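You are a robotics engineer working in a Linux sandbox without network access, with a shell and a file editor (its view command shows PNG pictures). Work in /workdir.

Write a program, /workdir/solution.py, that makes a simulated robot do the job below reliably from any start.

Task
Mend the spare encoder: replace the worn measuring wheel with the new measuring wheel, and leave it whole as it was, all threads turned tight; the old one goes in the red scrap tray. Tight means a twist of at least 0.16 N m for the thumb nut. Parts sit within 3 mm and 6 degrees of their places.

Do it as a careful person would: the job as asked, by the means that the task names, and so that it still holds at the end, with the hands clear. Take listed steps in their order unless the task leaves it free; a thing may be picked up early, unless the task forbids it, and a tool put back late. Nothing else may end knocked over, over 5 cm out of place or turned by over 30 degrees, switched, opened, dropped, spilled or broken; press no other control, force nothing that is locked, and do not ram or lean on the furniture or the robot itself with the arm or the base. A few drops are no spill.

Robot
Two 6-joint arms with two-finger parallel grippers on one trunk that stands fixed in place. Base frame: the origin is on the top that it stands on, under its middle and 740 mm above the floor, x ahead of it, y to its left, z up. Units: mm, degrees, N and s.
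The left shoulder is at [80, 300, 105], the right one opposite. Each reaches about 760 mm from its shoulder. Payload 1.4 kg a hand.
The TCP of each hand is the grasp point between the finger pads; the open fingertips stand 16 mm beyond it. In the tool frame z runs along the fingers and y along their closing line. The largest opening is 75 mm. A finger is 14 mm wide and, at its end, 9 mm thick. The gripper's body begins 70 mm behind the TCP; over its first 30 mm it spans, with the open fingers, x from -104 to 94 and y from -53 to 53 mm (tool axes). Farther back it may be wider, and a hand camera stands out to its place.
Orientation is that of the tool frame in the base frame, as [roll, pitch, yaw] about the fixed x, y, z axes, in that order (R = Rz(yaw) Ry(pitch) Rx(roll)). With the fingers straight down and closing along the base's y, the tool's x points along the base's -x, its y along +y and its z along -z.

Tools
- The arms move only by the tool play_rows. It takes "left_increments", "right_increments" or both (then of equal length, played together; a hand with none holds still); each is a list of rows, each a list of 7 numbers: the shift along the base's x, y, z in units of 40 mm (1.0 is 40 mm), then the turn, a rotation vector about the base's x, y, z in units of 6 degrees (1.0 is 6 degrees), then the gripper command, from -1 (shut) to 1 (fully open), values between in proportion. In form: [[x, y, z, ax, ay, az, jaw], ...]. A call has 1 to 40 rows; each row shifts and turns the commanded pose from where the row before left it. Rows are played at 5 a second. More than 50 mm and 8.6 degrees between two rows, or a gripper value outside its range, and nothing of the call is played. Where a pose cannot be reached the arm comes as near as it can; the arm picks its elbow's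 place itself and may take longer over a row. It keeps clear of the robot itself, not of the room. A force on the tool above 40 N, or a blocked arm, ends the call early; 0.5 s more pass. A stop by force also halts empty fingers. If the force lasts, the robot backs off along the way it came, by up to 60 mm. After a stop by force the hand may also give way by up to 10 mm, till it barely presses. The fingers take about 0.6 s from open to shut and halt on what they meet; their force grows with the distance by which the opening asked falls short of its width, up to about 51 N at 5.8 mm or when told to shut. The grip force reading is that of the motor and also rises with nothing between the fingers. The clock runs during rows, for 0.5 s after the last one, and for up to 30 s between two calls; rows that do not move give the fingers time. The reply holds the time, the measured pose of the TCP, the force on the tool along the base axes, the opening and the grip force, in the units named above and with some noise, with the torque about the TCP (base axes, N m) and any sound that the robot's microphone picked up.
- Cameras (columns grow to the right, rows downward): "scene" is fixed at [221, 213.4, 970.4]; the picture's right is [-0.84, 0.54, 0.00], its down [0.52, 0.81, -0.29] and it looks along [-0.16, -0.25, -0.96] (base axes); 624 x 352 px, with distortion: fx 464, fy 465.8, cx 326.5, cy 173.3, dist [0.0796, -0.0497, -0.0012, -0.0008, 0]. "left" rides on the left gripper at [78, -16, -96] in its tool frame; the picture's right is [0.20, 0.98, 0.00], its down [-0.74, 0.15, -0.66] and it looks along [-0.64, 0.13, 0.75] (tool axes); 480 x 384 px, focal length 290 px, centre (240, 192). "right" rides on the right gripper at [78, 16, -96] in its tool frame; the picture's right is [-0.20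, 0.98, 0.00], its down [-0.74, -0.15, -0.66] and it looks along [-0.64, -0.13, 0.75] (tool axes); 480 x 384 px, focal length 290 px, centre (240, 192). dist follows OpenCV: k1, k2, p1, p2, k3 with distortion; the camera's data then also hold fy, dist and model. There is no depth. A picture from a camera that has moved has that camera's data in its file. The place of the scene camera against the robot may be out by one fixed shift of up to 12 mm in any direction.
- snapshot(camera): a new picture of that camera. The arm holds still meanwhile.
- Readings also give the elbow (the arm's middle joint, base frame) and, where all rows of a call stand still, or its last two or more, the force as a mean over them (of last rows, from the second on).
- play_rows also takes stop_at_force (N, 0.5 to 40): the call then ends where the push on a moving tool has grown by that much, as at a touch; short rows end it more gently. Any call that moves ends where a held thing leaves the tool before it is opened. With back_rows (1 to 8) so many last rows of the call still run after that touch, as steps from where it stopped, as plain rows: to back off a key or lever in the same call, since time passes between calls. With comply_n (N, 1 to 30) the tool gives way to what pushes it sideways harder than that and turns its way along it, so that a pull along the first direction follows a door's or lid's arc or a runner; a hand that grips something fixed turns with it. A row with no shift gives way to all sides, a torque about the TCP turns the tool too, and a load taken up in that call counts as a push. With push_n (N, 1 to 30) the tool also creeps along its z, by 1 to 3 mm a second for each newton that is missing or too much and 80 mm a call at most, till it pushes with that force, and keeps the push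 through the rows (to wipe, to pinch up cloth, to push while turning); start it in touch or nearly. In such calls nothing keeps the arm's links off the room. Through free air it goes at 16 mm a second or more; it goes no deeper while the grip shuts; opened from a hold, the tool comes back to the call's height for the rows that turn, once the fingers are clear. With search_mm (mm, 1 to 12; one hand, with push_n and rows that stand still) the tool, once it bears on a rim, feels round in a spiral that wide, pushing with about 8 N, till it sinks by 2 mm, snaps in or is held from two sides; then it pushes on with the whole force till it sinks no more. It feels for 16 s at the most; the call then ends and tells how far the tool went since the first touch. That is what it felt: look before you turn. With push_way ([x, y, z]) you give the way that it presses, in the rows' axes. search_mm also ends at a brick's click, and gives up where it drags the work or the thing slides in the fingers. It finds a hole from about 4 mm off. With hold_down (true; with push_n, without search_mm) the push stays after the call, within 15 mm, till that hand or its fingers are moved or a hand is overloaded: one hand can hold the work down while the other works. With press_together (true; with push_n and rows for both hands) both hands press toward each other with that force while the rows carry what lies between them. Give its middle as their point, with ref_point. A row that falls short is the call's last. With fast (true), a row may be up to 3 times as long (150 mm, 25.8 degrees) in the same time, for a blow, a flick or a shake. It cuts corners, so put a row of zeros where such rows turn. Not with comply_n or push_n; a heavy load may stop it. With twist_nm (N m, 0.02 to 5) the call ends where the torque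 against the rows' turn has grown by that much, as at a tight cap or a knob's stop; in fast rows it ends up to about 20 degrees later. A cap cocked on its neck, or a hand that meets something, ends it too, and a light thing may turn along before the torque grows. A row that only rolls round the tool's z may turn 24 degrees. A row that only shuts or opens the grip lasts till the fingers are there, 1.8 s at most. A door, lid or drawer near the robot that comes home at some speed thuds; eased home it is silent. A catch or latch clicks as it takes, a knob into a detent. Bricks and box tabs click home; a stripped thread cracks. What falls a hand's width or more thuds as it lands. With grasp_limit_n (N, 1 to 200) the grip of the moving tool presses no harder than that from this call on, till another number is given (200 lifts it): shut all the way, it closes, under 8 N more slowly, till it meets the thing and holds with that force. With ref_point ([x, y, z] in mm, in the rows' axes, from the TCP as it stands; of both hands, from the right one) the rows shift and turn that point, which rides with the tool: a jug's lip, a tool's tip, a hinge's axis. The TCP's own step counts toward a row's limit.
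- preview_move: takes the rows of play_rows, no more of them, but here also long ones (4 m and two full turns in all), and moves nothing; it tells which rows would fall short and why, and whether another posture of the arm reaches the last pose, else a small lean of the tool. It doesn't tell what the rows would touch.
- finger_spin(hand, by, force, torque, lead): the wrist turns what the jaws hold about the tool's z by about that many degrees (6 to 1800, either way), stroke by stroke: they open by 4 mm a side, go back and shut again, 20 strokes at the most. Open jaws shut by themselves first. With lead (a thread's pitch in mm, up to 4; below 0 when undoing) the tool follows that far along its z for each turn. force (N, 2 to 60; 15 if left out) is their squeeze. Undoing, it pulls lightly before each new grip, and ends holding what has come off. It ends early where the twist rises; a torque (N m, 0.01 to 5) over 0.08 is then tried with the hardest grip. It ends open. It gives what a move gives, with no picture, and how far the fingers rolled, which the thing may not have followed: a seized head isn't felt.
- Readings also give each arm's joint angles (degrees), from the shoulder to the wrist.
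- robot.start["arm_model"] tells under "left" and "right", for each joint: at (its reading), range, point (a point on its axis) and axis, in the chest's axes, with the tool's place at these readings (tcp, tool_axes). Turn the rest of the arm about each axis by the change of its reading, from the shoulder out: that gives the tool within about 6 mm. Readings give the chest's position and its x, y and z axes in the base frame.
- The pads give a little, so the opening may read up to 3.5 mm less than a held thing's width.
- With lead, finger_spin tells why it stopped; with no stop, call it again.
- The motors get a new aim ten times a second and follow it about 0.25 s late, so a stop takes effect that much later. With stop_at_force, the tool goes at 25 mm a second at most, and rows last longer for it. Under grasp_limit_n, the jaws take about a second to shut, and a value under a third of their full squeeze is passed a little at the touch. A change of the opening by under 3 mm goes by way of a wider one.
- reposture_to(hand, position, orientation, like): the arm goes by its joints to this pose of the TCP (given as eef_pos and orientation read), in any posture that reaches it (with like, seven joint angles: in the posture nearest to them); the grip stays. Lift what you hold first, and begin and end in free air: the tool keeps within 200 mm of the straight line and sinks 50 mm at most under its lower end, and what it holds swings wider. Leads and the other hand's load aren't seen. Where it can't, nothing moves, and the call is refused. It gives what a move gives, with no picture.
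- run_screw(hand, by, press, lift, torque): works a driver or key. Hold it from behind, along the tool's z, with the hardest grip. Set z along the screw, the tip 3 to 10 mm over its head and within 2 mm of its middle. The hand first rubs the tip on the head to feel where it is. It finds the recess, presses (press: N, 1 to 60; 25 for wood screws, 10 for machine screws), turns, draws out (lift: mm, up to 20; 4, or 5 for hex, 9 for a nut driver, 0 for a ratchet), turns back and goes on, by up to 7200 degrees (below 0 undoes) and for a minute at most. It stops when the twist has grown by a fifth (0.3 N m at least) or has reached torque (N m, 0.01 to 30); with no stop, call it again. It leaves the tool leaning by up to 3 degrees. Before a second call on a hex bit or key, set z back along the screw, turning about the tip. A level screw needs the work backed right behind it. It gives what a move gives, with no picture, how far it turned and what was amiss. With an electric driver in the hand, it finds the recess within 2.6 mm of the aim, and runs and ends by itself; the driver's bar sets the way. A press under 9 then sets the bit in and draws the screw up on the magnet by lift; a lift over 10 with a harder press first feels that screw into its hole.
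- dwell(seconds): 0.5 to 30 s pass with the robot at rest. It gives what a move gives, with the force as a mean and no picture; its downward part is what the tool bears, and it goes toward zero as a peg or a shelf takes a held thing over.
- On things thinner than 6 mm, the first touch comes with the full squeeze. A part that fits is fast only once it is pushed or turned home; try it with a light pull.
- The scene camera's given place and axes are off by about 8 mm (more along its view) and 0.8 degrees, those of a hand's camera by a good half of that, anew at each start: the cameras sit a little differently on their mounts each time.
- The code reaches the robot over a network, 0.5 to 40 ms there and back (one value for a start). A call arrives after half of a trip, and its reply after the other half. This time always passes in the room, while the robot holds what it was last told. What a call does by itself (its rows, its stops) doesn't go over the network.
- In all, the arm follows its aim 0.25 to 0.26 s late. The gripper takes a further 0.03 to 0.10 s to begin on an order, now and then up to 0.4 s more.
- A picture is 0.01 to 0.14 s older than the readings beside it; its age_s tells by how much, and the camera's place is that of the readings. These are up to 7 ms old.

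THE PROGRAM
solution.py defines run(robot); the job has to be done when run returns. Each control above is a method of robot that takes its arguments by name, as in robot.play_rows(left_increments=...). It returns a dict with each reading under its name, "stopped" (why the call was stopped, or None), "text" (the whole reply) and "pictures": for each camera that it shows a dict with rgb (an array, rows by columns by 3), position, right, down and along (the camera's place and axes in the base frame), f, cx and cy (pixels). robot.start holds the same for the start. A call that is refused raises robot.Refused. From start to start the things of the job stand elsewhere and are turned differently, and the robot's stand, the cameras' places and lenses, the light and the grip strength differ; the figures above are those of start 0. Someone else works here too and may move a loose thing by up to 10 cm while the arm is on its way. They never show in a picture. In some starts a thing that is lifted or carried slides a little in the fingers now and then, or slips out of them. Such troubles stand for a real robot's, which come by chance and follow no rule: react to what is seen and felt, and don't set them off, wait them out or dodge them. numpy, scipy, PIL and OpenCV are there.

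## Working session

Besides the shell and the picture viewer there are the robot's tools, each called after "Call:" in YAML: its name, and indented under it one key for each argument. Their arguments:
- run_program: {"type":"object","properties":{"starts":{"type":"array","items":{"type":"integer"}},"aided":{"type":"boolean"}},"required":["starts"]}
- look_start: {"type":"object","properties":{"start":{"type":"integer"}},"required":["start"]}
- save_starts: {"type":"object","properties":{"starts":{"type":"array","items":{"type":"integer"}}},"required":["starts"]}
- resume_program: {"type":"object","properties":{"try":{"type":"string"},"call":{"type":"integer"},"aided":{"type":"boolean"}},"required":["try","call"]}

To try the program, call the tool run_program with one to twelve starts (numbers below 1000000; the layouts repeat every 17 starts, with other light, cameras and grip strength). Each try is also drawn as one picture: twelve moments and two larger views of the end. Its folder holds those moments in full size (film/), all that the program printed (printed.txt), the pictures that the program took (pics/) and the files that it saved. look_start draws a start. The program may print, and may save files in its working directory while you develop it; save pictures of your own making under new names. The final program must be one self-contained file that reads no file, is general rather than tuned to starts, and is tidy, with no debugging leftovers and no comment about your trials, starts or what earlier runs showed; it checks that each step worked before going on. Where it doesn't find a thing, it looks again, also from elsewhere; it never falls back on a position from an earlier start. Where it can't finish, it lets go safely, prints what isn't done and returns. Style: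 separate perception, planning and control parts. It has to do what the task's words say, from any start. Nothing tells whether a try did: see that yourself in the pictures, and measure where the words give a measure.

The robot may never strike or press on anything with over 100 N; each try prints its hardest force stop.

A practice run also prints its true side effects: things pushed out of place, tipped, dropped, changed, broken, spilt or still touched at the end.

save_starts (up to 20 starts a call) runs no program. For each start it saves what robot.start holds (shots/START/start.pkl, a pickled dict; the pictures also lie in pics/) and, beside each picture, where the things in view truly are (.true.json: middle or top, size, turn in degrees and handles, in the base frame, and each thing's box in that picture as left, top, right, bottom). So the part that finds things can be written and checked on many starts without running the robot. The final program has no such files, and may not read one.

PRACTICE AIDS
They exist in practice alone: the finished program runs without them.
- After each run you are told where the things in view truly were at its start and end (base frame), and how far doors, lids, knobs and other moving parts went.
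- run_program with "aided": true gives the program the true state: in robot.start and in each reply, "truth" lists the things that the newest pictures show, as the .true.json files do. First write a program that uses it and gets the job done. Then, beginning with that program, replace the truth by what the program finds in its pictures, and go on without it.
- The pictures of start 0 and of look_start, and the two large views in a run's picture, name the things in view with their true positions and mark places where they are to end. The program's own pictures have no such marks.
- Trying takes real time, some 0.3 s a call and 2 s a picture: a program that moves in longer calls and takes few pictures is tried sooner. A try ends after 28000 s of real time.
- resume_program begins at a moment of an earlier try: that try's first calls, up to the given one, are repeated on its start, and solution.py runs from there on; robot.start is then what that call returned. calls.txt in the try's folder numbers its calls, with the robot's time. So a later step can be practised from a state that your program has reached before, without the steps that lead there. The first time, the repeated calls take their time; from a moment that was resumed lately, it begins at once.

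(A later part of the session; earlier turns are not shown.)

```bash
cd /workdir && ls && ls src && wc -l src/* && cat dev/build.sh && diff -r src src_v10 | head -300
```

```text
__pycache__
dev
final_v1.py
final_v2.py
final_v3.py
pics
runs
shots
solution.py
src
src_v1
src_v10
src_v2
src_v3
src_v4
src_v5
src_v6
src_v7
src_v8
src_v9
start0
a_geometry.py
b_edges.py
c_models.py
d_table.py
e_planning.py
f_control.py
z_job.py
   107 src/a_geometry.py
   241 src/b_edges.py
   311 src/c_models.py
   108 src/d_table.py
   380 src/e_planning.py
   297 src/f_control.py
   630 src/z_job.py
  2074 total
#!/bin/bash
# build.sh [final]
cd /workdir
if [ "$1" = final ]; then cat src/[a-z]_*.py | grep -v "# DEBUG" > solution.py; else cat src/[a-z]_*.py dev/tail.py > solution.py; fi
python3 -m py_compile solution.py && wc -l solution.py
diff -r src/c_models.py src_v10/c_models.py
90c90
< FOOT_PLATE_HALF, FOOT_TOP = (33.0, 100.0), 70.0     # the plate under each arm, and how high it counts as solid
---
> FOOT_PLATE_HALF = (33.0, 100.0)        # of the plate under each arm
diff -r src/e_planning.py src_v10/e_planning.py
12,13c12
< OTHER_LEANS = (-42.0, -30.0, -10.0, 22.0, 38.0)     # for places near an arm's foot, far from it, or by something tall
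< FOOT_BERTH, SHOULDER_BERTH = 52.0, 110.0            # of a passing TCP from a foot plate, and of a camera from the arm
---
> OTHER_LEANS = (-10.0, 22.0, 38.0)       # for places near an arm's foot, far from it, or beside something tall
19,21c18
< FINGER_BALLS = [(0, 3, 8, 8), (-4, -1, -18, 12), (2, 7, -24, 7), (2, 14, -42, 8),
<                 (-25, -1, -25, 10), (-30, -4, -50, 25)]
< CAMERA_PLACE = (78, 0, -96)
---
> FINGER_BALLS = [(0, 3, 8, 8), (-4, -1, -18, 12), (-25, -1, -25, 10), (-2, 8, -36, 10), (-30, -4, -50, 25)]
32,35d28
< def tip_corners(tool, width):
<     return carry(tool, list(product((-7, 7), (-width / 2, width / 2), (FINGER_REACH,))))
< 
< 
37c30
<     return tip_corners(tool, opening)[:, 2].min()
---
>     return carry(tool, list(product((-7, 7), (-opening / 2, opening / 2), (FINGER_REACH,))))[:, 2].min()
97,99c90,91
<         corners = tip_corners(tool, 20)
<         bearing_corners = corners[corners[:, 2] < corners[:, 2].min() + 1.5]
<         yield 0.25 * abs(lean) + 0.2 * abs(sway), nudged(tool, spot - bearing_corners.mean(0) + [0, 0, 1])
---
>         tips = np.r_[carry(tool, (0, 0, FINGER_REACH))[:2], lowest_tip(tool) - 1]
>         yield 0.25 * abs(lean) + 0.2 * abs(sway), nudged(tool, spot - tips)
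102,107c94,98
< def viewing_poses(part, place, foot):
<     """(cost, tool) from which the camera has the whole of a part in sight, past the shoulder over this foot."""
<     for lean, setback, turn in product((0, -10, -25, 22), (0, 30), range(-105, 106, 15)):
<         tool = tool_pose(place, bearing(place - foot) + turn, lean) @ pose((setback, 0, -30 - 2.8 * part.radius))
<         screened = max(0, SHOULDER_BERTH - length((carry(tool, CAMERA_PLACE) - foot)[:2]))
<         yield 0.4 * abs(lean) + 0.2 * setback + 0.5 * screened, tool
---
> def viewing_poses(part, place, natural):
>     """(cost, tool) from which the camera has the whole of a part in sight."""
>     for lean, setback, turn in product((0, -10, 22), (0, 30), range(-105, 106, 15)):
>         tool = tool_pose(place, natural + turn, lean) @ pose((setback, 0, -30 - 2.8 * part.radius))
>         yield 0.4 * abs(lean) + 0.2 * setback, tool
145c136
<         self.upright = {NEW_WHEEL}                      # parts that are known to lie the right way up
---
>         self.tumbled = set()                            # parts that may not be upright
160,169d150
<     def beyond_plate(self, side, places):
<         """How far level places lie outside the plate under an arm, along x and y."""
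<         offsets = places - self.foot(side)[:2]
<         return offsets - np.clip(offsets, np.negative(FOOT_PLATE_HALF), FOOT_PLATE_HALF)
< 
<     def berth(self, place):
<         """The shift that takes a place beside an arm's plate well clear of it."""
<         beyond = min((self.beyond_plate(side, place[:2]) for side in self.feet), key=length)
<         return max(0, FOOT_BERTH - length(beyond)) * direction(bearing(beyond)) * beyond.any()
< 
207,209c188,190
<         for side in self.feet:
<             beyond = np.linalg.norm(self.beyond_plate(side, cells), axis=-1)
<             weight *= np.interp(beyond, (0, 22), (0.33 if fixtures_show else 0.5, 1)) * (distance(self.foot(side)) > 55)
---
>         for foot in map(self.foot, self.feet):
>             beyond = np.linalg.norm(np.maximum(np.abs(cells - foot[:2]) - FOOT_PLATE_HALF, 0), axis=-1)
>             weight *= np.interp(beyond, (0, 22), (0.33 if fixtures_show else 0.5, 1)) * (distance(foot) > 55)
236,237c217
<             rows += [(x, y, 60, 160), (x, y - 65 * np.sign(y), 38, FOOT_TOP),
<                      (x - 22, end, 14, FOOT_TOP), (x + 22, end, 14, FOOT_TOP)]
---
>             rows += [(x, y, 60, 160), (x, y - 65 * np.sign(y), 38, 70), (x - 22, end, 14, 70), (x + 22, end, 14, 70)]
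258d237
<         easy_inward = np.interp(length(place - self.foot(side)), (130, 350), (40, 10))     # the wrist bends no farther
265c244
<             inward = -np.degrees(np.arcsin(tool[:3, 2] @ direction(natural)))
---
>             inward = -np.degrees(np.arcsin(tool[:3, 2] @ direction(natural)))      # the wrist hardly bends that way
269c248
<                 merits.append((gap - cost - 0.05 * roll - max(0, inward - easy_inward), tool))
---
>                 merits.append((gap - cost - 0.05 * roll - max(0, inward - 10), tool))
286c265
<         return self.ranked(side, part, place, FULL_OPENING, viewing_poses(part, place, self.foot(side)))
---
>         return self.ranked(side, part, place, FULL_OPENING, viewing_poses(part, place, self.outward(side, place)))
326d304
<         tool = nudged(tool, self.berth(place_of(tool)))
330,331c308
<         over_foot = (FOOT_TOP + 6 + hang) * (length(self.berth(place_of(tool))) > 8)
<         tool = raised(tool, max(tool[2, 3], over_foot, self.safe_height(place_of(tool), hang)) - tool[2, 3])
---
>         tool = raised(tool, max(0, self.safe_height(place_of(tool), hang) - tool[2, 3]))
diff -r src/z_job.py src_v10/z_job.py
270c270
<         if part in layout.upright:
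---
>         if part not in layout.tumbled:
348,351c348,349
<         shift = part.middle(found) - part.middle(expected)
<         drift = shift * [1, 1, 0] * (length(shift[:2]) < 12)       # so small a shift is rather the arm's error
<         grips = layout.grips(hand.side, part, nudged(found, -drift), flat, grip)[:30]
<         grip = self.hover([*(nudged(tool, drift) for tool in grips), nudged(grip, shift)], 40)
---
>         fallback = nudged(grip, part.middle(found) - part.middle(expected))
>         grip = self.hover([*layout.grips(hand.side, part, found, flat, grip)[:30], fallback], 40)
355,357c353
<         obstacles = layout.obstacles(part, part.footing(found))
<         gap = layout.clearance(hand.side, nudged(grip, -drift), obstacles, hand.opening)
<         print("modelled gap", part.name, round(gap, 1))  # DEBUG
---
>         print("modelled gap", part.name, round(layout.clearance(hand.side, grip, layout.obstacles(part, part.footing(found)), opening_for(part.width_when(found))), 1))  # DEBUG
361c357
<         if gap < 6:
---
>         if layout.clearance(hand.side, grip, layout.obstacles(part, part.footing(found)), hand.opening) < 6:
366d361
<         layout.upright.discard(part)
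369d363
<         hand.move(nudged(hand.aim, 0.7 * layout.berth(place_of(grip)) + [0, 0, 12]), speed=40)
423,424c417
<         if tilt_of(laid) < 15:
<             layout.upright.add(part)
---
>         layout.tumbled = layout.tumbled | {part} if tilt_of(laid) > 15 else layout.tumbled - {part}
592a586
>                 if self.attempt > 1:
599,600c593
<                 if self.attempt:
<                     self.layout.upright.discard(part)
---
>                 self.layout.tumbled.add(part)
```

```bash
cd /workdir && cp -r src src_v11 && cat src/e_planning.py
```

```text
# =====================================================================================
# Planning: grips, routes and places to lay things down
# =====================================================================================

FULL_OPENING, SHUT = 75.0, 0.0
LOW_TRAVEL = 45.0                       # least height of the fingertips or the load on the way
LEAST_GAP, TRAVEL_GAP, AMPLE_GAP = -15.0, 8.0, 20.0     # as the generous balls below measure them
MOST_POSES = 35                         # in a route, which has to fit into one preview
MOST_LEAN = 45.0
OTHER_LEANS = (-42.0, -30.0, -10.0, 22.0, 38.0)     # for places near an arm's foot, far from it, or by something tall
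FOOT_BERTH, SHOULDER_BERTH = 52.0, 110.0            # of a passing TCP from a foot plate, and of a camera from the arm
PULL, HOOK_RADIUS, HOOK_OPENING = 35.0, 23.0, 2.0   # for drawing a part out of a corner, a wheel by its disc
TABLE_BACK = -55.0                      # the edge of the top that the robot stands on
PACES = ((1, 1), (0.4, 1), (2.5, 1), (1, 0.3), (1, 3), (0.4, 3), (2.5, 0.3))    # of swing and roll: early under 1

# Balls (x, y, z, radius) that fill a finger, y counted from its pad, and one half of the gripper, camera and wrist.
FINGER_BALLS = [(0, 3, 8, 8), (-4, -1, -18, 12), (2, 7, -24, 7), (2, 14, -42, 8),
                (-25, -1, -25, 10), (-30, -4, -50, 25)]
CAMERA_PLACE = (78, 0, -96)
GRIPPER_BALLS = [(-80, 28, -90, 25), (-52, 0, -90, 25), (-25, 28, -90, 25),
                 (-45, 0, -150, 35), (-45, 0, -240, 60), (78, 12, -96, 22)]
WRIST, MOTOR_OFFSET, MOTOR_RADIUS = (-45, 0, -165), 55.0, 45.0      # this motor does not roll with the gripper
BODY_CORNERS = list(product((-104, 94), (-53, 53), (-70,)))


def opening_for(width):
    return min(width + 16, FULL_OPENING)


def tip_corners(tool, width):
    return carry(tool, list(product((-7, 7), (-width / 2, width / 2), (FINGER_REACH,))))


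def lowest_tip(tool, opening=0.0):
    return tip_corners(tool, opening)[:, 2].min()


def pads_at(height, lean):
    """The tool's pose, at heading 0, with the middle of its pads at this height over the origin."""
    return tool_pose((0, 0, height), 0, lean) @ pose((0, 0, -PAD_MIDDLE))


def stance_for(part, lean):
    """The tool's pose, at heading 0, for holding an upright part whose underside is at the origin."""
    return pads_at(part.tip_height - lowest_tip(pads_at(0, lean)), lean)


def stance_with(hold):
    """The tool's pose, at heading 0, that keeps a held part upright at the origin."""
    return pose(turn=(0, 0, -heading_of(inverse(hold)))) @ inverse(hold)


def tool_at(place, heading, stance):
    return pose(place, (0, 0, heading)) @ stance


def square_heading(heading, flat):
    """The nearest heading at which the pads lie parallel to a hexagon with a flat facing this way."""
    return heading + wrapped(flat - 90 - heading, 60)


def upright_grips(part, place, natural, flat=None):
    """(cost, tool) for taking an upright part.  A wheel sits best with the pads parallel to a flat of its bore."""
    for lean, turn in product((part.grip_lean, *OTHER_LEANS), range(-120, 121, 15)):
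        heading = turn + (natural if flat is None else square_heading(natural, flat))
        askew = 0 if flat is None else abs(square_heading(heading, flat) - heading)
        cost = 0 if lean == part.grip_lean else max(11, 0.35 * lean)
        yield cost + 0.3 * askew, tool_at(place, heading, stance_for(part, lean))


def tumbled_grips(part, found):
    """(cost, tool) for taking a part that has any pose, so that it can be turned the right way up."""
    width, tilt, (_, foot, top) = part.width_when(found), tilt_of(found), max(part.solids)
    across = direction(bearing(found[:3, 2]) + 90) @ found[:3, :3]
    level = found @ pose(turn=(0, 0, bearing(across) - 90))         # the same pose with its y level
    floor = part.lowest(found)
    for lean in part.grip_lean + np.arange(-185, 175, 5.0):
        if abs(abs(lean) - tilt) > MOST_LEAN or tilt < 45 < abs(lean):
            continue
        stance = stance_for(part, lean) if tilt < 45 else pads_at((foot + top) / 2, lean)
        to_turn = abs(wrapped(lean, 180) if part.either_way_up else lean)
        cost = 0.4 * max(0, to_turn - (10 if part.either_way_up else part.tipping_angle)) + 4 * (lean != part.grip_lean)
        for roll in range(0, 360, 15):
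            tool = level @ pose(turn=(0, 0, roll)) @ stance
            tool = raised(tool, max(0, floor + 1.3 - lowest_tip(tool, width)))
            slope, sway = 180 - tilt_of(tool), abs(np.degrees(np.arcsin(tool[2, 1])))
            if slope <= MOST_LEAN and sway < 12:
                yield cost + 0.1 * slope + 0.4 * sway, tool


def hook_poses(spot, natural):
    """(cost, tool) with the shut fingertips just over a spot.  A sideways sway takes them farthest into a corner."""
    for lean, sway, turn in product((8.0, *OTHER_LEANS), (0, -20, 20), range(-105, 106, 15)):
        tool = tool_pose((0, 0, 0), natural + turn, lean) @ pose(turn=(sway, 0, 0))
        corners = tip_corners(tool, 20)
        bearing_corners = corners[corners[:, 2] < corners[:, 2].min() + 1.5]
        yield 0.25 * abs(lean) + 0.2 * abs(sway), nudged(tool, spot - bearing_corners.mean(0) + [0, 0, 1])


def viewing_poses(part, place, foot):
    """(cost, tool) from which the camera has the whole of a part in sight, past the shoulder over this foot."""
    for lean, setback, turn in product((0, -10, -25, 22), (0, 30), range(-105, 106, 15)):
        tool = tool_pose(place, bearing(place - foot) + turn, lean) @ pose((setback, 0, -30 - 2.8 * part.radius))
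        screened = max(0, SHOULDER_BERTH - length((carry(tool, CAMERA_PLACE) - foot)[:2]))
        yield 0.4 * abs(lean) + 0.2 * setback + 0.5 * screened, tool


def lay_down_poses(part, hold, place, natural):
    """(cost, tool) for laying down what is held, as nearly upright as the hand can turn it."""
    upright = stance_with(hold)
    wanted = wrapped(lean_of(upright), 180) if part.either_way_up else lean_of(upright)
    for lean in {float(np.clip(wanted, -limit, limit)) for limit in (MOST_LEAN, 40, 35, 25, 10)}:
        attitude = nudged(upright, turn=(0, lean_of(upright) - lean, 0)) @ hold
        stance = part.set_on(np.zeros(3), attitude) @ inverse(hold)
        for turn in range(-105, 106, 15):
            yield 0.5 * abs(wanted - lean), tool_at(place, natural + turn, stance)


def hand_balls(tool, foot, opening=FULL_OPENING):
    """The centres and radii of balls that fill the hand of an arm with this foot."""
    half = np.vstack([np.add(FINGER_BALLS, (0, opening / 2, 0, 0)), GRIPPER_BALLS])
    balls, wrist, axis = np.vstack([half, half * [1, -1, 1, 1]]), carry(tool, WRIST), tool[:3, 2]
    outward = np.cross(axis, np.cross(direction(bearing(wrist - foot)), axis))
    motor = wrist + MOTOR_OFFSET * outward / length(outward)
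    return np.vstack([carry(tool, balls[:, :3]), motor]), np.r_[balls[:, 3], MOTOR_RADIUS]


def extent_of(tool, foot):
    """How far the hand stands out ahead and to its side of the origin."""
    centres, radii = hand_balls(tool, foot)
    return (centres[:, :2] * [1, np.sign(tool[1, 3])] + radii[:, None]).max(0)


class Layout:
    """What is known about where things are, in the frame in which the encoder was first seen."""

    def __init__(self, feet, rest_extent):
        self.feet, self.origin = feet, np.zeros(3)      # the arms' feet in the base frame, and that frame's place
        self.bounds = rest_extent + (30, 50)            # the room is known to be free only as far as the hands rest
        self.encoder, self.room = None, None
        self.places = {}
        self.ruled_out = []                             # places where a thing was sought in vain
        self.upright = {NEW_WHEEL}                      # parts that are known to lie the right way up
        self.laid = set()                               # parts that lie where a hand has set them down
        self.failed_grips = []

    def settle_on(self, encoder, room):
        self.encoder, self.room = encoder, room
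        self.places = {part: self.on_axis(part.seat) for part in (WORN_WHEEL, WASHER, NUT)}

    def foot(self, side):
        return self.feet[side] + self.origin

    def outward(self, side, place):
        """The heading at which an arm reaches a place most naturally."""
        return bearing(place - self.foot(side))

    def beyond_plate(self, side, places):
        """How far level places lie outside the plate under an arm, along x and y."""
        offsets = places - self.foot(side)[:2]
        return offsets - np.clip(offsets, np.negative(FOOT_PLATE_HALF), FOOT_PLATE_HALF)

    def berth(self, place):
        """The shift that takes a place beside an arm's plate well clear of it."""
        beyond = min((self.beyond_plate(side, place[:2]) for side in self.feet), key=length)
        return max(0, FOOT_BERTH - length(beyond)) * direction(bearing(beyond)) * beyond.any()

    def on_axis(self, height):
        return place_of(self.encoder) + [0, 0, height]

    def from_axis(self, places):
        return np.linalg.norm(np.asarray(places)[..., :2] - self.encoder[:2, 3], axis=-1)

    @property
    def shaft_flat(self):
        return bearing(self.encoder[:3, 1])

    def on_spindle(self, part):
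        return part in self.places and self.from_axis(self.places[part]) < 6

    def seated(self, part):
        return self.on_spindle(part) and self.places[part][2] < part.seat + 3

    def in_tray(self, part):
        return length((self.places[part] - self.places[TRAY])[:2]) < TRAY.radius - part.radius + 5

    @property
    def stack(self):
        """The parts on the spindle with their heights, the lowest first."""
        return sorted(((part, place[2]) for part, place in self.places.items() if self.on_spindle(part)),
                      key=lambda pair: pair[1])

    def likelihood(self, thing, fixtures_show):
        """How much a patch of the thing's colour counts in each cell of a top view: little by the robot's fixtures."""
        def distance(place):
            return np.linalg.norm(cells - place[:2], axis=-1)

        cells = TopView.GRID
        offsets = cells - self.origin[:2]
        on_table = (np.abs(offsets) < self.bounds - 45).all(-1) & (offsets[..., 0] > TABLE_BACK + 5)
        weight = 1.0 * on_table * (self.from_axis(cells) > 40)
        if fixtures_show:
            weight *= np.interp(distance(self.origin), (45, 70), (0, 1))
            weight *= np.interp(offsets[..., 0], (-45, -20), (0.5, 1))
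        for side in self.feet:
            beyond = np.linalg.norm(self.beyond_plate(side, cells), axis=-1)
            weight *= np.interp(beyond, (0, 22), (0.33 if fixtures_show else 0.5, 1)) * (distance(self.foot(side)) > 55)
        if thing is not TRAY:
            for place in self.ruled_out:
                weight *= distance(place) > 20
            for other, place in self.places.items():
                weight *= other in (TRAY, thing) or distance(place) > max(other.radius, 20)
        return weight

    def fixtures(self):
        """(pose, solids) of what stands on the table for good."""
        return [(self.encoder, encoder_solids(self.stack)), (pose(self.origin), TRUNK_SOLIDS),
                *((pose(self.foot(side)), FOOT_SOLIDS) for side in self.feet)]

    def encoder_cylinders(self):
        return [(*self.encoder[:2, 3], radius, top) for radius, _, top in encoder_solids(self.stack)]

    def trunk_cylinder(self):
        return (*self.origin[:2], 40, 1000)

    def obstacles(self, part, place):
        """Upright cylinders (x, y, radius, top) to keep off when holding a part at this place."""
        rows = [self.trunk_cylinder(), (*self.encoder[:2, 3], PLATE_HALF[1], PLATE_TOP), *self.encoder_cylinders()]
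        rows += [(*carry(self.encoder, (*screw, 0))[:2], 10, PLATE_TOP + 3) for screw in PLATE_SCREWS]
        rows += [(*carry(self.encoder, (way * (GLAND_REACH - 10), 0, 0))[:2], 10, GLAND_TOP) for way in (-1, 1)]
        for side in self.feet:
            x, y, _ = self.foot(side)
            end = y - np.sign(y) * (FOOT_PLATE_HALF[1] - 12)
            rows += [(x, y, 60, 160), (x, y - 65 * np.sign(y), 38, FOOT_TOP),
                     (x - 22, end, 14, FOOT_TOP), (x + 22, end, 14, FOOT_TOP)]
        rows += [(*spot[:2], thing.radius, spot[2] + thing.height) for thing, spot in self.places.items()
                 if thing is not part and length((spot - place)[:2]) > thing.radius + 10]
        return rows

    def clearance(self, side, tool, obstacles, opening=FULL_OPENING):
        """The least gap between a hand and upright cylinders."""
        (centres, radii), obstacles = hand_balls(tool, self.foot(side), opening), np.array(obstacles)
        beside = np.linalg.norm(centres[:, None, :2] - obstacles[:, :2], axis=-1) - obstacles[:, 2]
        above = centres[:, None, 2] - obstacles[:, 3]
        gaps = np.where((beside > 0) & (above > 0), np.hypot(beside, above), np.maximum(beside, above))
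        return float((gaps - radii[:, None]).min())

    def overreach(self, side, tool):
        """The shift by which a hand stands outside the free room."""
        ahead, aside = np.maximum(extent_of(nudged(tool, -self.origin), self.feet[side]) - self.bounds, 0)
        return np.array([ahead, aside * np.sign(tool[1, 3]), 0])

    def ranked(self, side, part, place, opening, options):
        """Those of the (cost, tool) options for a part at this place that are safe, the best first."""
        natural, obstacles, merits = self.outward(side, place), self.obstacles(part, place), []
        easy_inward = np.interp(length(place - self.foot(side)), (130, 350), (40, 10))     # the wrist bends no farther
        for cost, tool in options:
            roll = abs(wrapped(heading_of(tool) - natural))
            too_low = carry(tool, BODY_CORNERS)[:, 2].min() < min(place[2], 0) + 4
            if roll > 110 or too_low or self.overreach(side, tool).any():
                continue
            gap = min(self.clearance(side, tool, obstacles, opening), AMPLE_GAP)
            inward = -np.degrees(np.arcsin(tool[:3, 2] @ direction(natural)))
            misses = (difference(tool, failed) for failed in self.failed_grips)
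            cost += 12 * sum(length(miss[:3]) < 30 and length(miss[3:]) < 25 for miss in misses)
            if gap > LEAST_GAP:
                merits.append((gap - cost - 0.05 * roll - max(0, inward - easy_inward), tool))
        return [tool for _, tool in sorted(merits, key=lambda entry: -entry[0])]

    def grips(self, side, part, found, flat=None, like=None):
        """Tool poses for taking a part that has this pose; those turned like the given one are preferred."""
        place = part.footing(found)
        natural = self.outward(side, place)
        if is_upright(found):
            options = upright_grips(part, place_of(found), natural, flat)
        else:
            options = tumbled_grips(part, found)
        if like is not None:
            options = ((cost + 0.15 * max(0, length(difference(like, tool)[3:]) - 35), tool) for cost, tool in options)
        return self.ranked(side, part, place, opening_for(part.width_when(found)), options)

    def viewpoints(self, side, part):
        place = self.places[part]
        return self.ranked(side, part, place, FULL_OPENING, viewing_poses(part, place, self.foot(side)))

    def hindered(self, part):
        """Whether several grips have failed where a part lies."""
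        return sum(length((place_of(grip) - self.places[part])[:2]) < 30 for grip in self.failed_grips) > 1

    def way_out(self, part, place):
        """The level direction in which a part gets farthest from all that stands round it."""
        def room(way):
            spots = place[:2] + np.outer((0.3, 0.6, 1.0), PULL * way[:2])
            gaps = np.linalg.norm(spots[:, None] - obstacles[:, :2], axis=-1) - obstacles[:, 2]
            return np.minimum(gaps.min(1), spots[:, 0] - self.origin[0] - TABLE_BACK).sum() + 15 * way[0]

        obstacles, inward = np.array(self.obstacles(part, place)), self.places[TRAY] - place
        if length(inward[:2]) < TRAY.radius + 10:
            return direction(bearing(inward))
        return max(direction(np.arange(0.0, 360, 15)), key=room)

    def hooks(self, side, part, found):
        """Tool poses for dragging a part that has this pose: an upright wheel by its disc, all else by its top."""
        place = part.footing(found)
        if part.hex_bore and is_upright(found):
            spot = place + HOOK_RADIUS * self.way_out(part, place) + [0, 0, part.solids[0][2]]
        else:
            spot = 2 * part.middle(found) - place
        return self.ranked(side, part, place, HOOK_OPENING, hook_poses(spot, self.outward(side, place)))

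    def put_downs(self, side, part, hold, opening, place):
        """Tool poses for laying a held part down at this place."""
        return self.ranked(side, part, place, opening, lay_down_poses(part, hold, place, self.outward(side, place)))

    def safe_height(self, place, hang):
        """Height at which a TCP with something hanging this far below it passes over a place."""
        if self.encoder is None:
            return hang + NUT.seat + NUT.height + 12
        top = max(top for _, _, top in encoder_solids(self.stack))
        return hang + float(np.interp(self.from_axis(place), (75, 145), (top + 12, LOW_TRAVEL)))

    def passable(self, side, tool, hang):
        """The pose drawn back, put aside and raised as far as it takes to pass everything."""
        tool = nudged(tool, self.berth(place_of(tool)))
        tool = nudged(tool, -self.overreach(side, tool))
        while self.clearance(side, tool, [self.trunk_cylinder()]) < TRAVEL_GAP:
            tool = nudged(tool, 4 * direction(bearing(carry(tool, WRIST) - self.origin)))
        over_foot = (FOOT_TOP + 6 + hang) * (length(self.berth(place_of(tool))) > 8)
        tool = raised(tool, max(tool[2, 3], over_foot, self.safe_height(place_of(tool), hang)) - tool[2, 3])
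        while self.encoder is not None and self.clearance(side, tool, self.encoder_cylinders()) < TRAVEL_GAP:
            tool = raised(tool, 8)
        return tool

    def routes(self, side, start, target, hang):
        """Ways up from the start, round the arm's foot and down to the target, the most direct first."""
        def polar(tool):
            out, heading = place_of(tool) - foot, heading_of(tool)
            lean = difference(pose(), inverse(tool_pose((0, 0, 0), heading)) @ tool)[3:]
            return np.r_[length(out[:2]), bearing(out), wrapped(heading - bearing(out)), tool[2, 3], lean]

        foot = self.foot(side)
        first, last = polar(start), polar(target)
        count = min(30, 2 + int(max(length(place_of(target) - place_of(start)) / 25, abs(last[2] - first[2]) / 15,
                                    length(last[4:] - first[4:]) / 15)))
        lean_paces = (4 if start[2, 3] > target[2, 3] else 0.25, 0)     # low down the wrist is freest
        for lean_pace, (swing_pace, roll_pace) in product(lean_paces, PACES):
            poses = []
            for share in np.linspace(0, 1, count):
                paces = np.array([1, swing_pace, roll_pace, 1, *[lean_pace] * 3])
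                radius, swing, roll, height, *lean = first + (last - first) * share ** paces
                tool = tool_pose(foot + radius * direction(swing) + [0, 0, height], swing + roll) @ pose(turn=lean)
                poses.append(self.passable(side, tool, hang))
            yield self.filled_in(side, poses, hang) + [target]

    def filled_in(self, side, poses, hang):
        """The poses with more put into their widest gaps, so that the way cuts no corner."""
        poses = list(poses)
        while len(poses) < MOST_POSES:
            gaps = np.linalg.norm(np.diff([place_of(tool) for tool in poses], axis=0), axis=1)
            widest = int(gaps.argmax())
            if gaps[widest] < 30:
                break
            half = difference(*poses[widest:widest + 2]) / 2
            poses.insert(widest + 1, self.passable(side, nudged(poses[widest], half[:3], half[3:]), hang))
        return poses

    def parking_place(self, *sides):
        """A bare place out in front of the robot, not far from the encoder, that these arms reach."""
        cells = TopView.GRID
        reaches = np.array([np.linalg.norm(cells - self.foot(side)[:2], axis=-1) for side in sides])
        room = np.min([self.room] + [np.linalg.norm(cells - spot[:2], axis=-1) - 1.4 * thing.radius
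                                     for thing, spot in self.places.items()], axis=0)
        usable = (reaches.min(0) > 210) & (reaches.max(0) < 450) & (self.from_axis(cells) > 135) & (room > 35)
        usable &= (cells[..., 0] > self.origin[0] + 170) & (cells[..., 0] < self.origin[0] + self.bounds[0] - 160)
        if not usable.any():
            raise Trouble("there is no room to lay a part down")
        merit = np.where(usable, 3 * np.minimum(room, 65) - self.from_axis(cells) - 0.3 * reaches.max(0), -np.inf)
        return np.r_[cells[np.unravel_index(merit.argmax(), merit.shape)], 0.0]
```

```bash
cd /workdir && sed -n 1,330p src/z_job.py
```

```text
# =====================================================================================
# The job
# =====================================================================================

TRIES = 12
STROKE, MOST_STROKES = 120.0, 32
SNUG_TWIST, FINAL_TWIST = 0.15, 0.4     # both beyond what the joints' friction shows


class Job:
    def __init__(self, robot):
        self.robot = robot
        self.hands = [Hand(robot, "left"), Hand(robot, "right")]
        self.hand = self.fitter = self.hands[0]     # the one at work, and the one that takes the encoder apart
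        self.layout = Layout({hand.side: hand.foot for hand in self.hands}, extent_of(self.hand.rest, self.hand.foot))
        self.backdrop = None                        # the scene at the start, less all that is loose
        self.attempt = 0                            # how often the present step has failed

    # ----- moving

    def hands_for(self, place, wanted=None):
        """The hands, the better placed one first; the one that is wanted has a head start."""
        return sorted(self.hands, key=lambda hand: length(place - hand.foot) - 220 * (hand is wanted))

    def route(self, target, *onward):
        """A way to the target that the arm can follow, and on through the other poses, or None."""
        hand = self.hand
        for way in self.layout.routes(hand.side, hand.tool, target, hand.hang + hand.droop):
            reached, within_reach = hand.preview(*way, *onward)
            if reached == len(way) + len(onward):
                return way
            if onward and (reached >= len(way) - 1 or not within_reach):     # no other way would help
                break
        return None

    def travel(self, way):
        hitch = self.hand.travel(way) if way else "no way found"
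        if hitch:
            raise Retry(f"the {self.hand.side} arm did not get through ({hitch})")

    def go(self, target):
        self.travel(self.route(target))

    def go_to_rest(self):
        hand, rest = self.hand, nudged(self.hand.rest, self.layout.origin)
        if length(place_of(hand.tool) - place_of(rest)) > 30:
            while (way := self.route(rest)) is None and hand.trail:     # the only way out may be the way in
                way_in = hand.trail.pop()
                hand.move(*(self.layout.passable(hand.side, tool, hand.hang + hand.droop) for tool in way_in[::-1]))
            self.travel(way)
        hand.trail.clear()

    def use(self, hand):
        """Put this hand to work, with the other one out of its way."""
        if hand is not self.hand:
            self.go_to_rest()
            self.hand = hand

    def withdraw(self):
        """Rise clear of everything, letting go of whatever is fast."""
        hand = self.hand
        if hand.asked_opening == SHUT and not hand.load:
            hand.grip(opening_for(hand.opening))
        if hand.rise(self.layout.safe_height(place_of(hand.tool), hand.hang), speed=40):
            return
        if self.layout.from_axis(place_of(hand.tool)) > 60:
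            hand.sidestep()
        elif hand.load and hand.carried[2, 3] < STUD_TOP and self.layout.from_axis(place_of(hand.carried)) < 10:
            hand.move(hand.tool)
            hand.release()
            self.withdraw()

    def natural_heading(self):
        """The hand's heading at the encoder; a step that is begun anew comes from another side."""
        return self.layout.outward(self.hand.side, self.layout.on_axis(0)) + (0, 15, -15)[self.attempt % 3]

    def hover(self, tools, height, onward=(0, 0, 0)):
        """Go to above the first of these poses that the arm can work at, by way of its rest if need be.

        The work may lead on by a shift.  Returns that pose, or None.
        """
        for tool in tools[:40]:
            outward = 6 * direction(self.layout.outward(self.hand.side, place_of(tool)))
            nearby = (nudged(tool, shift) for shift in (-outward, outward, np.add(onward, (0, 0, -6))))
            way = self.route(raised(tool, height), tool, *nearby)
            if way:
                print("hover", self.hand.side, place_of(tool), "heading", round(wrapped(heading_of(tool) - bearing(outward))), "lean", round(lean_of(tool)), "rank", [t is tool for t in tools].index(True))  # DEBUG
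                self.travel(way)
                return tool
        if tools and self.hand.trail:
            self.go_to_rest()
            return self.hover(tools, height, onward)
        return None

    def hover_with_load(self, place, height):
        """Go to above a place; returns the tool's pose for laying the load down there."""
        hand = self.hand
        tools = self.layout.put_downs(hand.side, hand.load, hand.hold, opening_for(hand.opening), place)
        tool = self.hover(tools, height)
        if tool is None:
            raise Retry(f"the {hand.side} arm finds no way to lay the {hand.load.name} down")
        return tool

    # ----- looking

    def scene_view(self):
        picture = Picture(self.robot.snapshot(camera="scene")["pictures"]["scene"])
        picture.backdrop = self.backdrop
        for hand in self.hands:
            for points in hand.outlines():
                picture.cover(carry(inverse(picture.stated_pose), points))
        return picture, picture.stated_pose

    def wide_views(self):
        """Pictures of the table with their cameras, from above and from the hands, as these turn to several sides."""
        self.go_to_rest()
        yield self.scene_view()
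        for hand in [self.hand] if self.hand.load else self.hands:
            self.use(hand)
            yield hand.look(), hand.camera
            for swing in (0, 40, 80, 120):
                heading = -np.sign(hand.foot[1]) * swing
                lookout = tool_pose(self.layout.foot(hand.side) + 165 * direction(heading) + [0, 0, 135], heading)
                if self.route(lookout):
                    self.go(lookout)
                    yield hand.look(), hand.camera
                    yield self.scene_view()

    def spot(self, thing, picture, camera):
        """Where a picture shows a thing lying on the table, or None."""
        hand, layout = self.hand, self.layout
        for place, solids in layout.fixtures()[:None if picture.backdrop is None else 1]:
            cover_solids(picture, camera, place, solids)
        if hand.load:
            cover_solids(picture, camera, hand.carried, hand.load.solids)
        view = TopView(picture, camera, thing.height / 2)
        place = view.spot(thing, layout.likelihood(thing, view.fixtures_show))
        print("spot", thing.name, place, round(view.best, 2))  # DEBUG
        return place

    def search(self, thing, *views):
        """Find a thing on the table, in these views or else in further ones."""
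        for picture, camera in chain(views, self.wide_views()):
            place = self.spot(thing, picture, camera)
            if place is not None:
                self.layout.places[thing] = place
                return
        self.layout.ruled_out.clear()
        raise Retry(f"the {thing.name} is nowhere to be seen")

    def locate(self, part):
        """Find a part that is not where it was, on the spindle or on the table."""
        self.use(self.fitter)
        self.visit_encoder(part)
        if part not in self.layout.places:
            self.search(part)

    def calibrate(self, hand):
        """Find how the camera sits on a hand, against other backgrounds if need be."""
        picture = Picture(self.robot.start["pictures"][hand.side])
        for turn in (25, -25, 50):
            fit = find_mount(picture, hand.side, hand.opening)
            print("mount", fit.share, difference(hand.mount, fit.pose))  # DEBUG
            if fit.share > 0.8:
                hand.mount = fit.pose
                return
            hand.move(nudged(hand.rest, turn=(0, 0, -np.sign(hand.foot[1]) * turn)))
            picture = hand.look(with_fingers=True)
        raise Trouble(f"the {hand.side} camera does not make out its own fingers")

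    def survey(self):
        layout, first = self.layout, Picture(self.robot.start["pictures"]["scene"])
        layout.origin = TopView(first, first.stated_pose, 0).robot_place(layout.feet.values())
        for hand in self.hands:
            self.calibrate(hand)
            hand.learn(nudged(hand.reading, layout.origin))
        backdrop, overhead = self.scene_view()
        for picture, camera in self.wide_views():
            view = TopView(picture, camera, PLATE_TOP)
            plate = view.plate()
            if plate is not None:
                break
        else:
            raise Trouble("the encoder is nowhere to be seen")
        layout.settle_on(plate, view.room())
        print("encoder", place_of(plate), layout.origin)  # DEBUG
        self.fitter = min(self.hands, key=lambda hand: layout.from_axis(layout.foot(hand.side)))
        for thing in (TRAY, NEW_WHEEL):
            self.search(thing, (picture, camera))
            cover_solids(backdrop, overhead, pose(layout.places[thing]), [(1.4 * thing.radius, 0, thing.height)])
        self.backdrop = backdrop

    def sight_load(self, picture):
        """Measure how the part sits in the fingers."""
        hand, part = self.hand, self.hand.load
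        if abs(lean_of(stance_with(hand.hold))) < MOST_LEAN:
            fit = find_held(picture, hand.mount, part, hand.hold)
            print("held", part.name, round(fit.share, 2), fit.support, place_of(fit.pose), fit.pose[:2, 2] * 57.3)  # DEBUG
            if fit.share > 0.65:
                hand.hold = fit.pose
            if part.hex_bore:
                turned, contrast = find_bore(picture, hand.mount, hand.hold)
                print("bore in hand", round(difference(hand.hold, turned)[5], 1), round(contrast, 1))  # DEBUG
                if contrast > 14:
                    hand.hold = turned
        cover_solids(picture, hand.mount, hand.hold, part.solids)

    def sight_encoder(self, missing=None, least_majority=20):
        """Correct the hand's pose by a look at the encoder, and see whether a missing part is on its spindle."""
        hand, layout = self.hand, self.layout
        picture = hand.look()
        if hand.load:
            self.sight_load(picture)
        stacks = [layout.stack]
        if missing and missing.hex_bore and not layout.stack:
            stacks += [[(missing, height)] for height in (missing.seat, SHAFT_TOP)]
        fits = [find_encoder(picture, hand.camera, layout.encoder, stack) for stack in stacks]
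        fit = max(fits, key=lambda fit: (fit.share >= 0.7, fit.majority))
        if fit.share < 0.7 or fit.majority < least_majority:
            print("bad fix", round(fit.share, 2), fit.support)  # DEBUG
            raise Retry("the encoder was not made out")
        hand.learn(layout.encoder @ inverse(fit.pose) @ hand.tool)
        print("fix", hand.error, round(fit.share, 2), fit.support)  # DEBUG
        if missing:
            height = find_on_spindle(picture, hand.camera, layout.encoder, missing)
            if height is not None:
                layout.places[missing] = layout.on_axis(height)

    def visit_encoder(self, missing=None):
        """Look at the encoder from above, and once more if the hand proves to be far from there."""
        for least_majority in (12, 20):
            self.go(tool_pose(self.layout.on_axis(160), self.natural_heading(), 12))
            believed = self.hand.tool
            self.sight_encoder(missing, least_majority)
            if length(difference(believed, self.hand.tool)[:2]) < 15:
                break

    def give_up_place(self, part, picture):
        """A part is not where it was thought to be; the picture may show it elsewhere."""
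        self.layout.ruled_out.append(self.layout.places.pop(part))
        place = self.spot(part, picture, self.hand.camera)
        if place is not None:
            self.layout.places[part] = place
        raise Retry(f"the {part.name} is not where it was")

    def sight_on_table(self, part, expected, span):
        """Measure the pose of a loose part within span pixels of where it is expected."""
        picture, camera = self.hand.look(), self.hand.camera
        if is_upright(expected):
            fit = find_part(picture, camera, part, expected, (10, 10, 4, 1.5, 1.5), span)
            least_share = np.interp(lean_of(self.hand.tool), (10, 35), (0.6, 0.45))     # a flat view blurs the rings
        else:
            cover_solids(picture, camera, self.layout.encoder, encoder_solids(self.layout.stack))
            fit, least_share = find_outline(picture, camera, part, expected, span + 10), 0.35
        print("table", part.name, part.footing(fit.pose), round(tilt_of(fit.pose)), round(bearing(fit.pose[:3, 2])), round(fit.share, 2), round(fit.support))  # DEBUG
        if fit.share < least_share:
            self.give_up_place(part, picture)
        self.layout.ruled_out.clear()
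        self.layout.places[part] = part.footing(fit.pose)
        return picture, pose(place_of(fit.pose)) if is_upright(expected) else part.settled(fit.pose)

    def study(self, part):
        """The pose of a loose part, or None if the hand cannot get a look at it.

        A part that may lie any way up is looked at from two sides.
        """
        hand, layout, views = self.hand, self.layout, []
        if part in layout.upright:
            return pose(layout.places[part])
        hand.asked_opening = FULL_OPENING
        for _ in range(4):
            place = layout.places[part]
            tools = [tool for tool in layout.viewpoints(hand.side, part)
                     if not views or abs(wrapped(heading_of(tool) - heading_of(hand.tool))) > 40]
            if len(views) == 2 or self.hover(tools, 0) is None:
                break
            picture = hand.look()
            seen = self.spot(part, picture, hand.camera)
            if seen is not None and not views and length((seen - place)[:2]) < 80:
                layout.places[part] = seen
            if length(layout.places[part] - place) < 25:
                views.append((picture, hand.camera))
        if not views:
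            return None
        found = find_lying(views, part, layout.places[part])
        if found is None:
            self.give_up_place(part, views[-1][0])
        return part.settled(found)

    # ----- taking and putting

    def lower_round(self, part, grip, floor=-np.inf):
        """Bring the open fingers down round a part; by feel, if they must come close to what it lies on."""
        hand = self.hand
        hand.lower(grip, grip[2, 3] - 3.5 * (lowest_tip(grip) < floor + 3), step=6)
        miss = difference(hand.tool, grip)
        print("miss", miss, round(hand.surplus, 1))  # DEBUG
        hand.ease_off()
        if length(miss[:2]) > 4 or miss[2] < -4:
            raise Retry(f"the fingers did not get down to the {part.name}")

    def pull_clear(self, part):
        """Draw a part that no grip reaches along the table, and have the step begun anew."""
        layout = self.layout
        for hand in self.hands_for(layout.places[part]):
            self.use(hand)
            if (found := self.study(part)) is None:
                continue
            way, hand.asked_opening = layout.way_out(part, part.footing(found)), HOOK_OPENING
            if (hook := self.hover(layout.hooks(hand.side, part, found), 40, 0.6 * PULL * way)) is None:
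                continue
            hook = nudged(hook, part.middle(self.sight_on_table(part, found, 50)[1]) - part.middle(found))
            hand.lower(hook, hook[2, 3] + 14, step=12)
            hand.lower(hook, hook[2, 3] - 9, step=4)
            print("hooked", difference(hand.tool, hook), round(hand.surplus, 1), way)  # DEBUG
            layout.failed_grips.append(hook)
            if hand.height < hook[2, 3] + 8:
                layout.places[part] += hand.drag(way, PULL)
                raise Retry(f"the {part.name} had first to be drawn out of a corner")
            self.withdraw()
        layout.ruled_out.append(layout.places.pop(part))
        raise Retry(f"what looks like the {part.name} lies out of reach")

    def reach_for_loose(self, part, wanted):
        """Bring a hand over a part on the table; returns the part's pose and the grip."""
        layout = self.layout
        if self.attempt % 3 == 2 and layout.hindered(part):
            return self.pull_clear(part)
```

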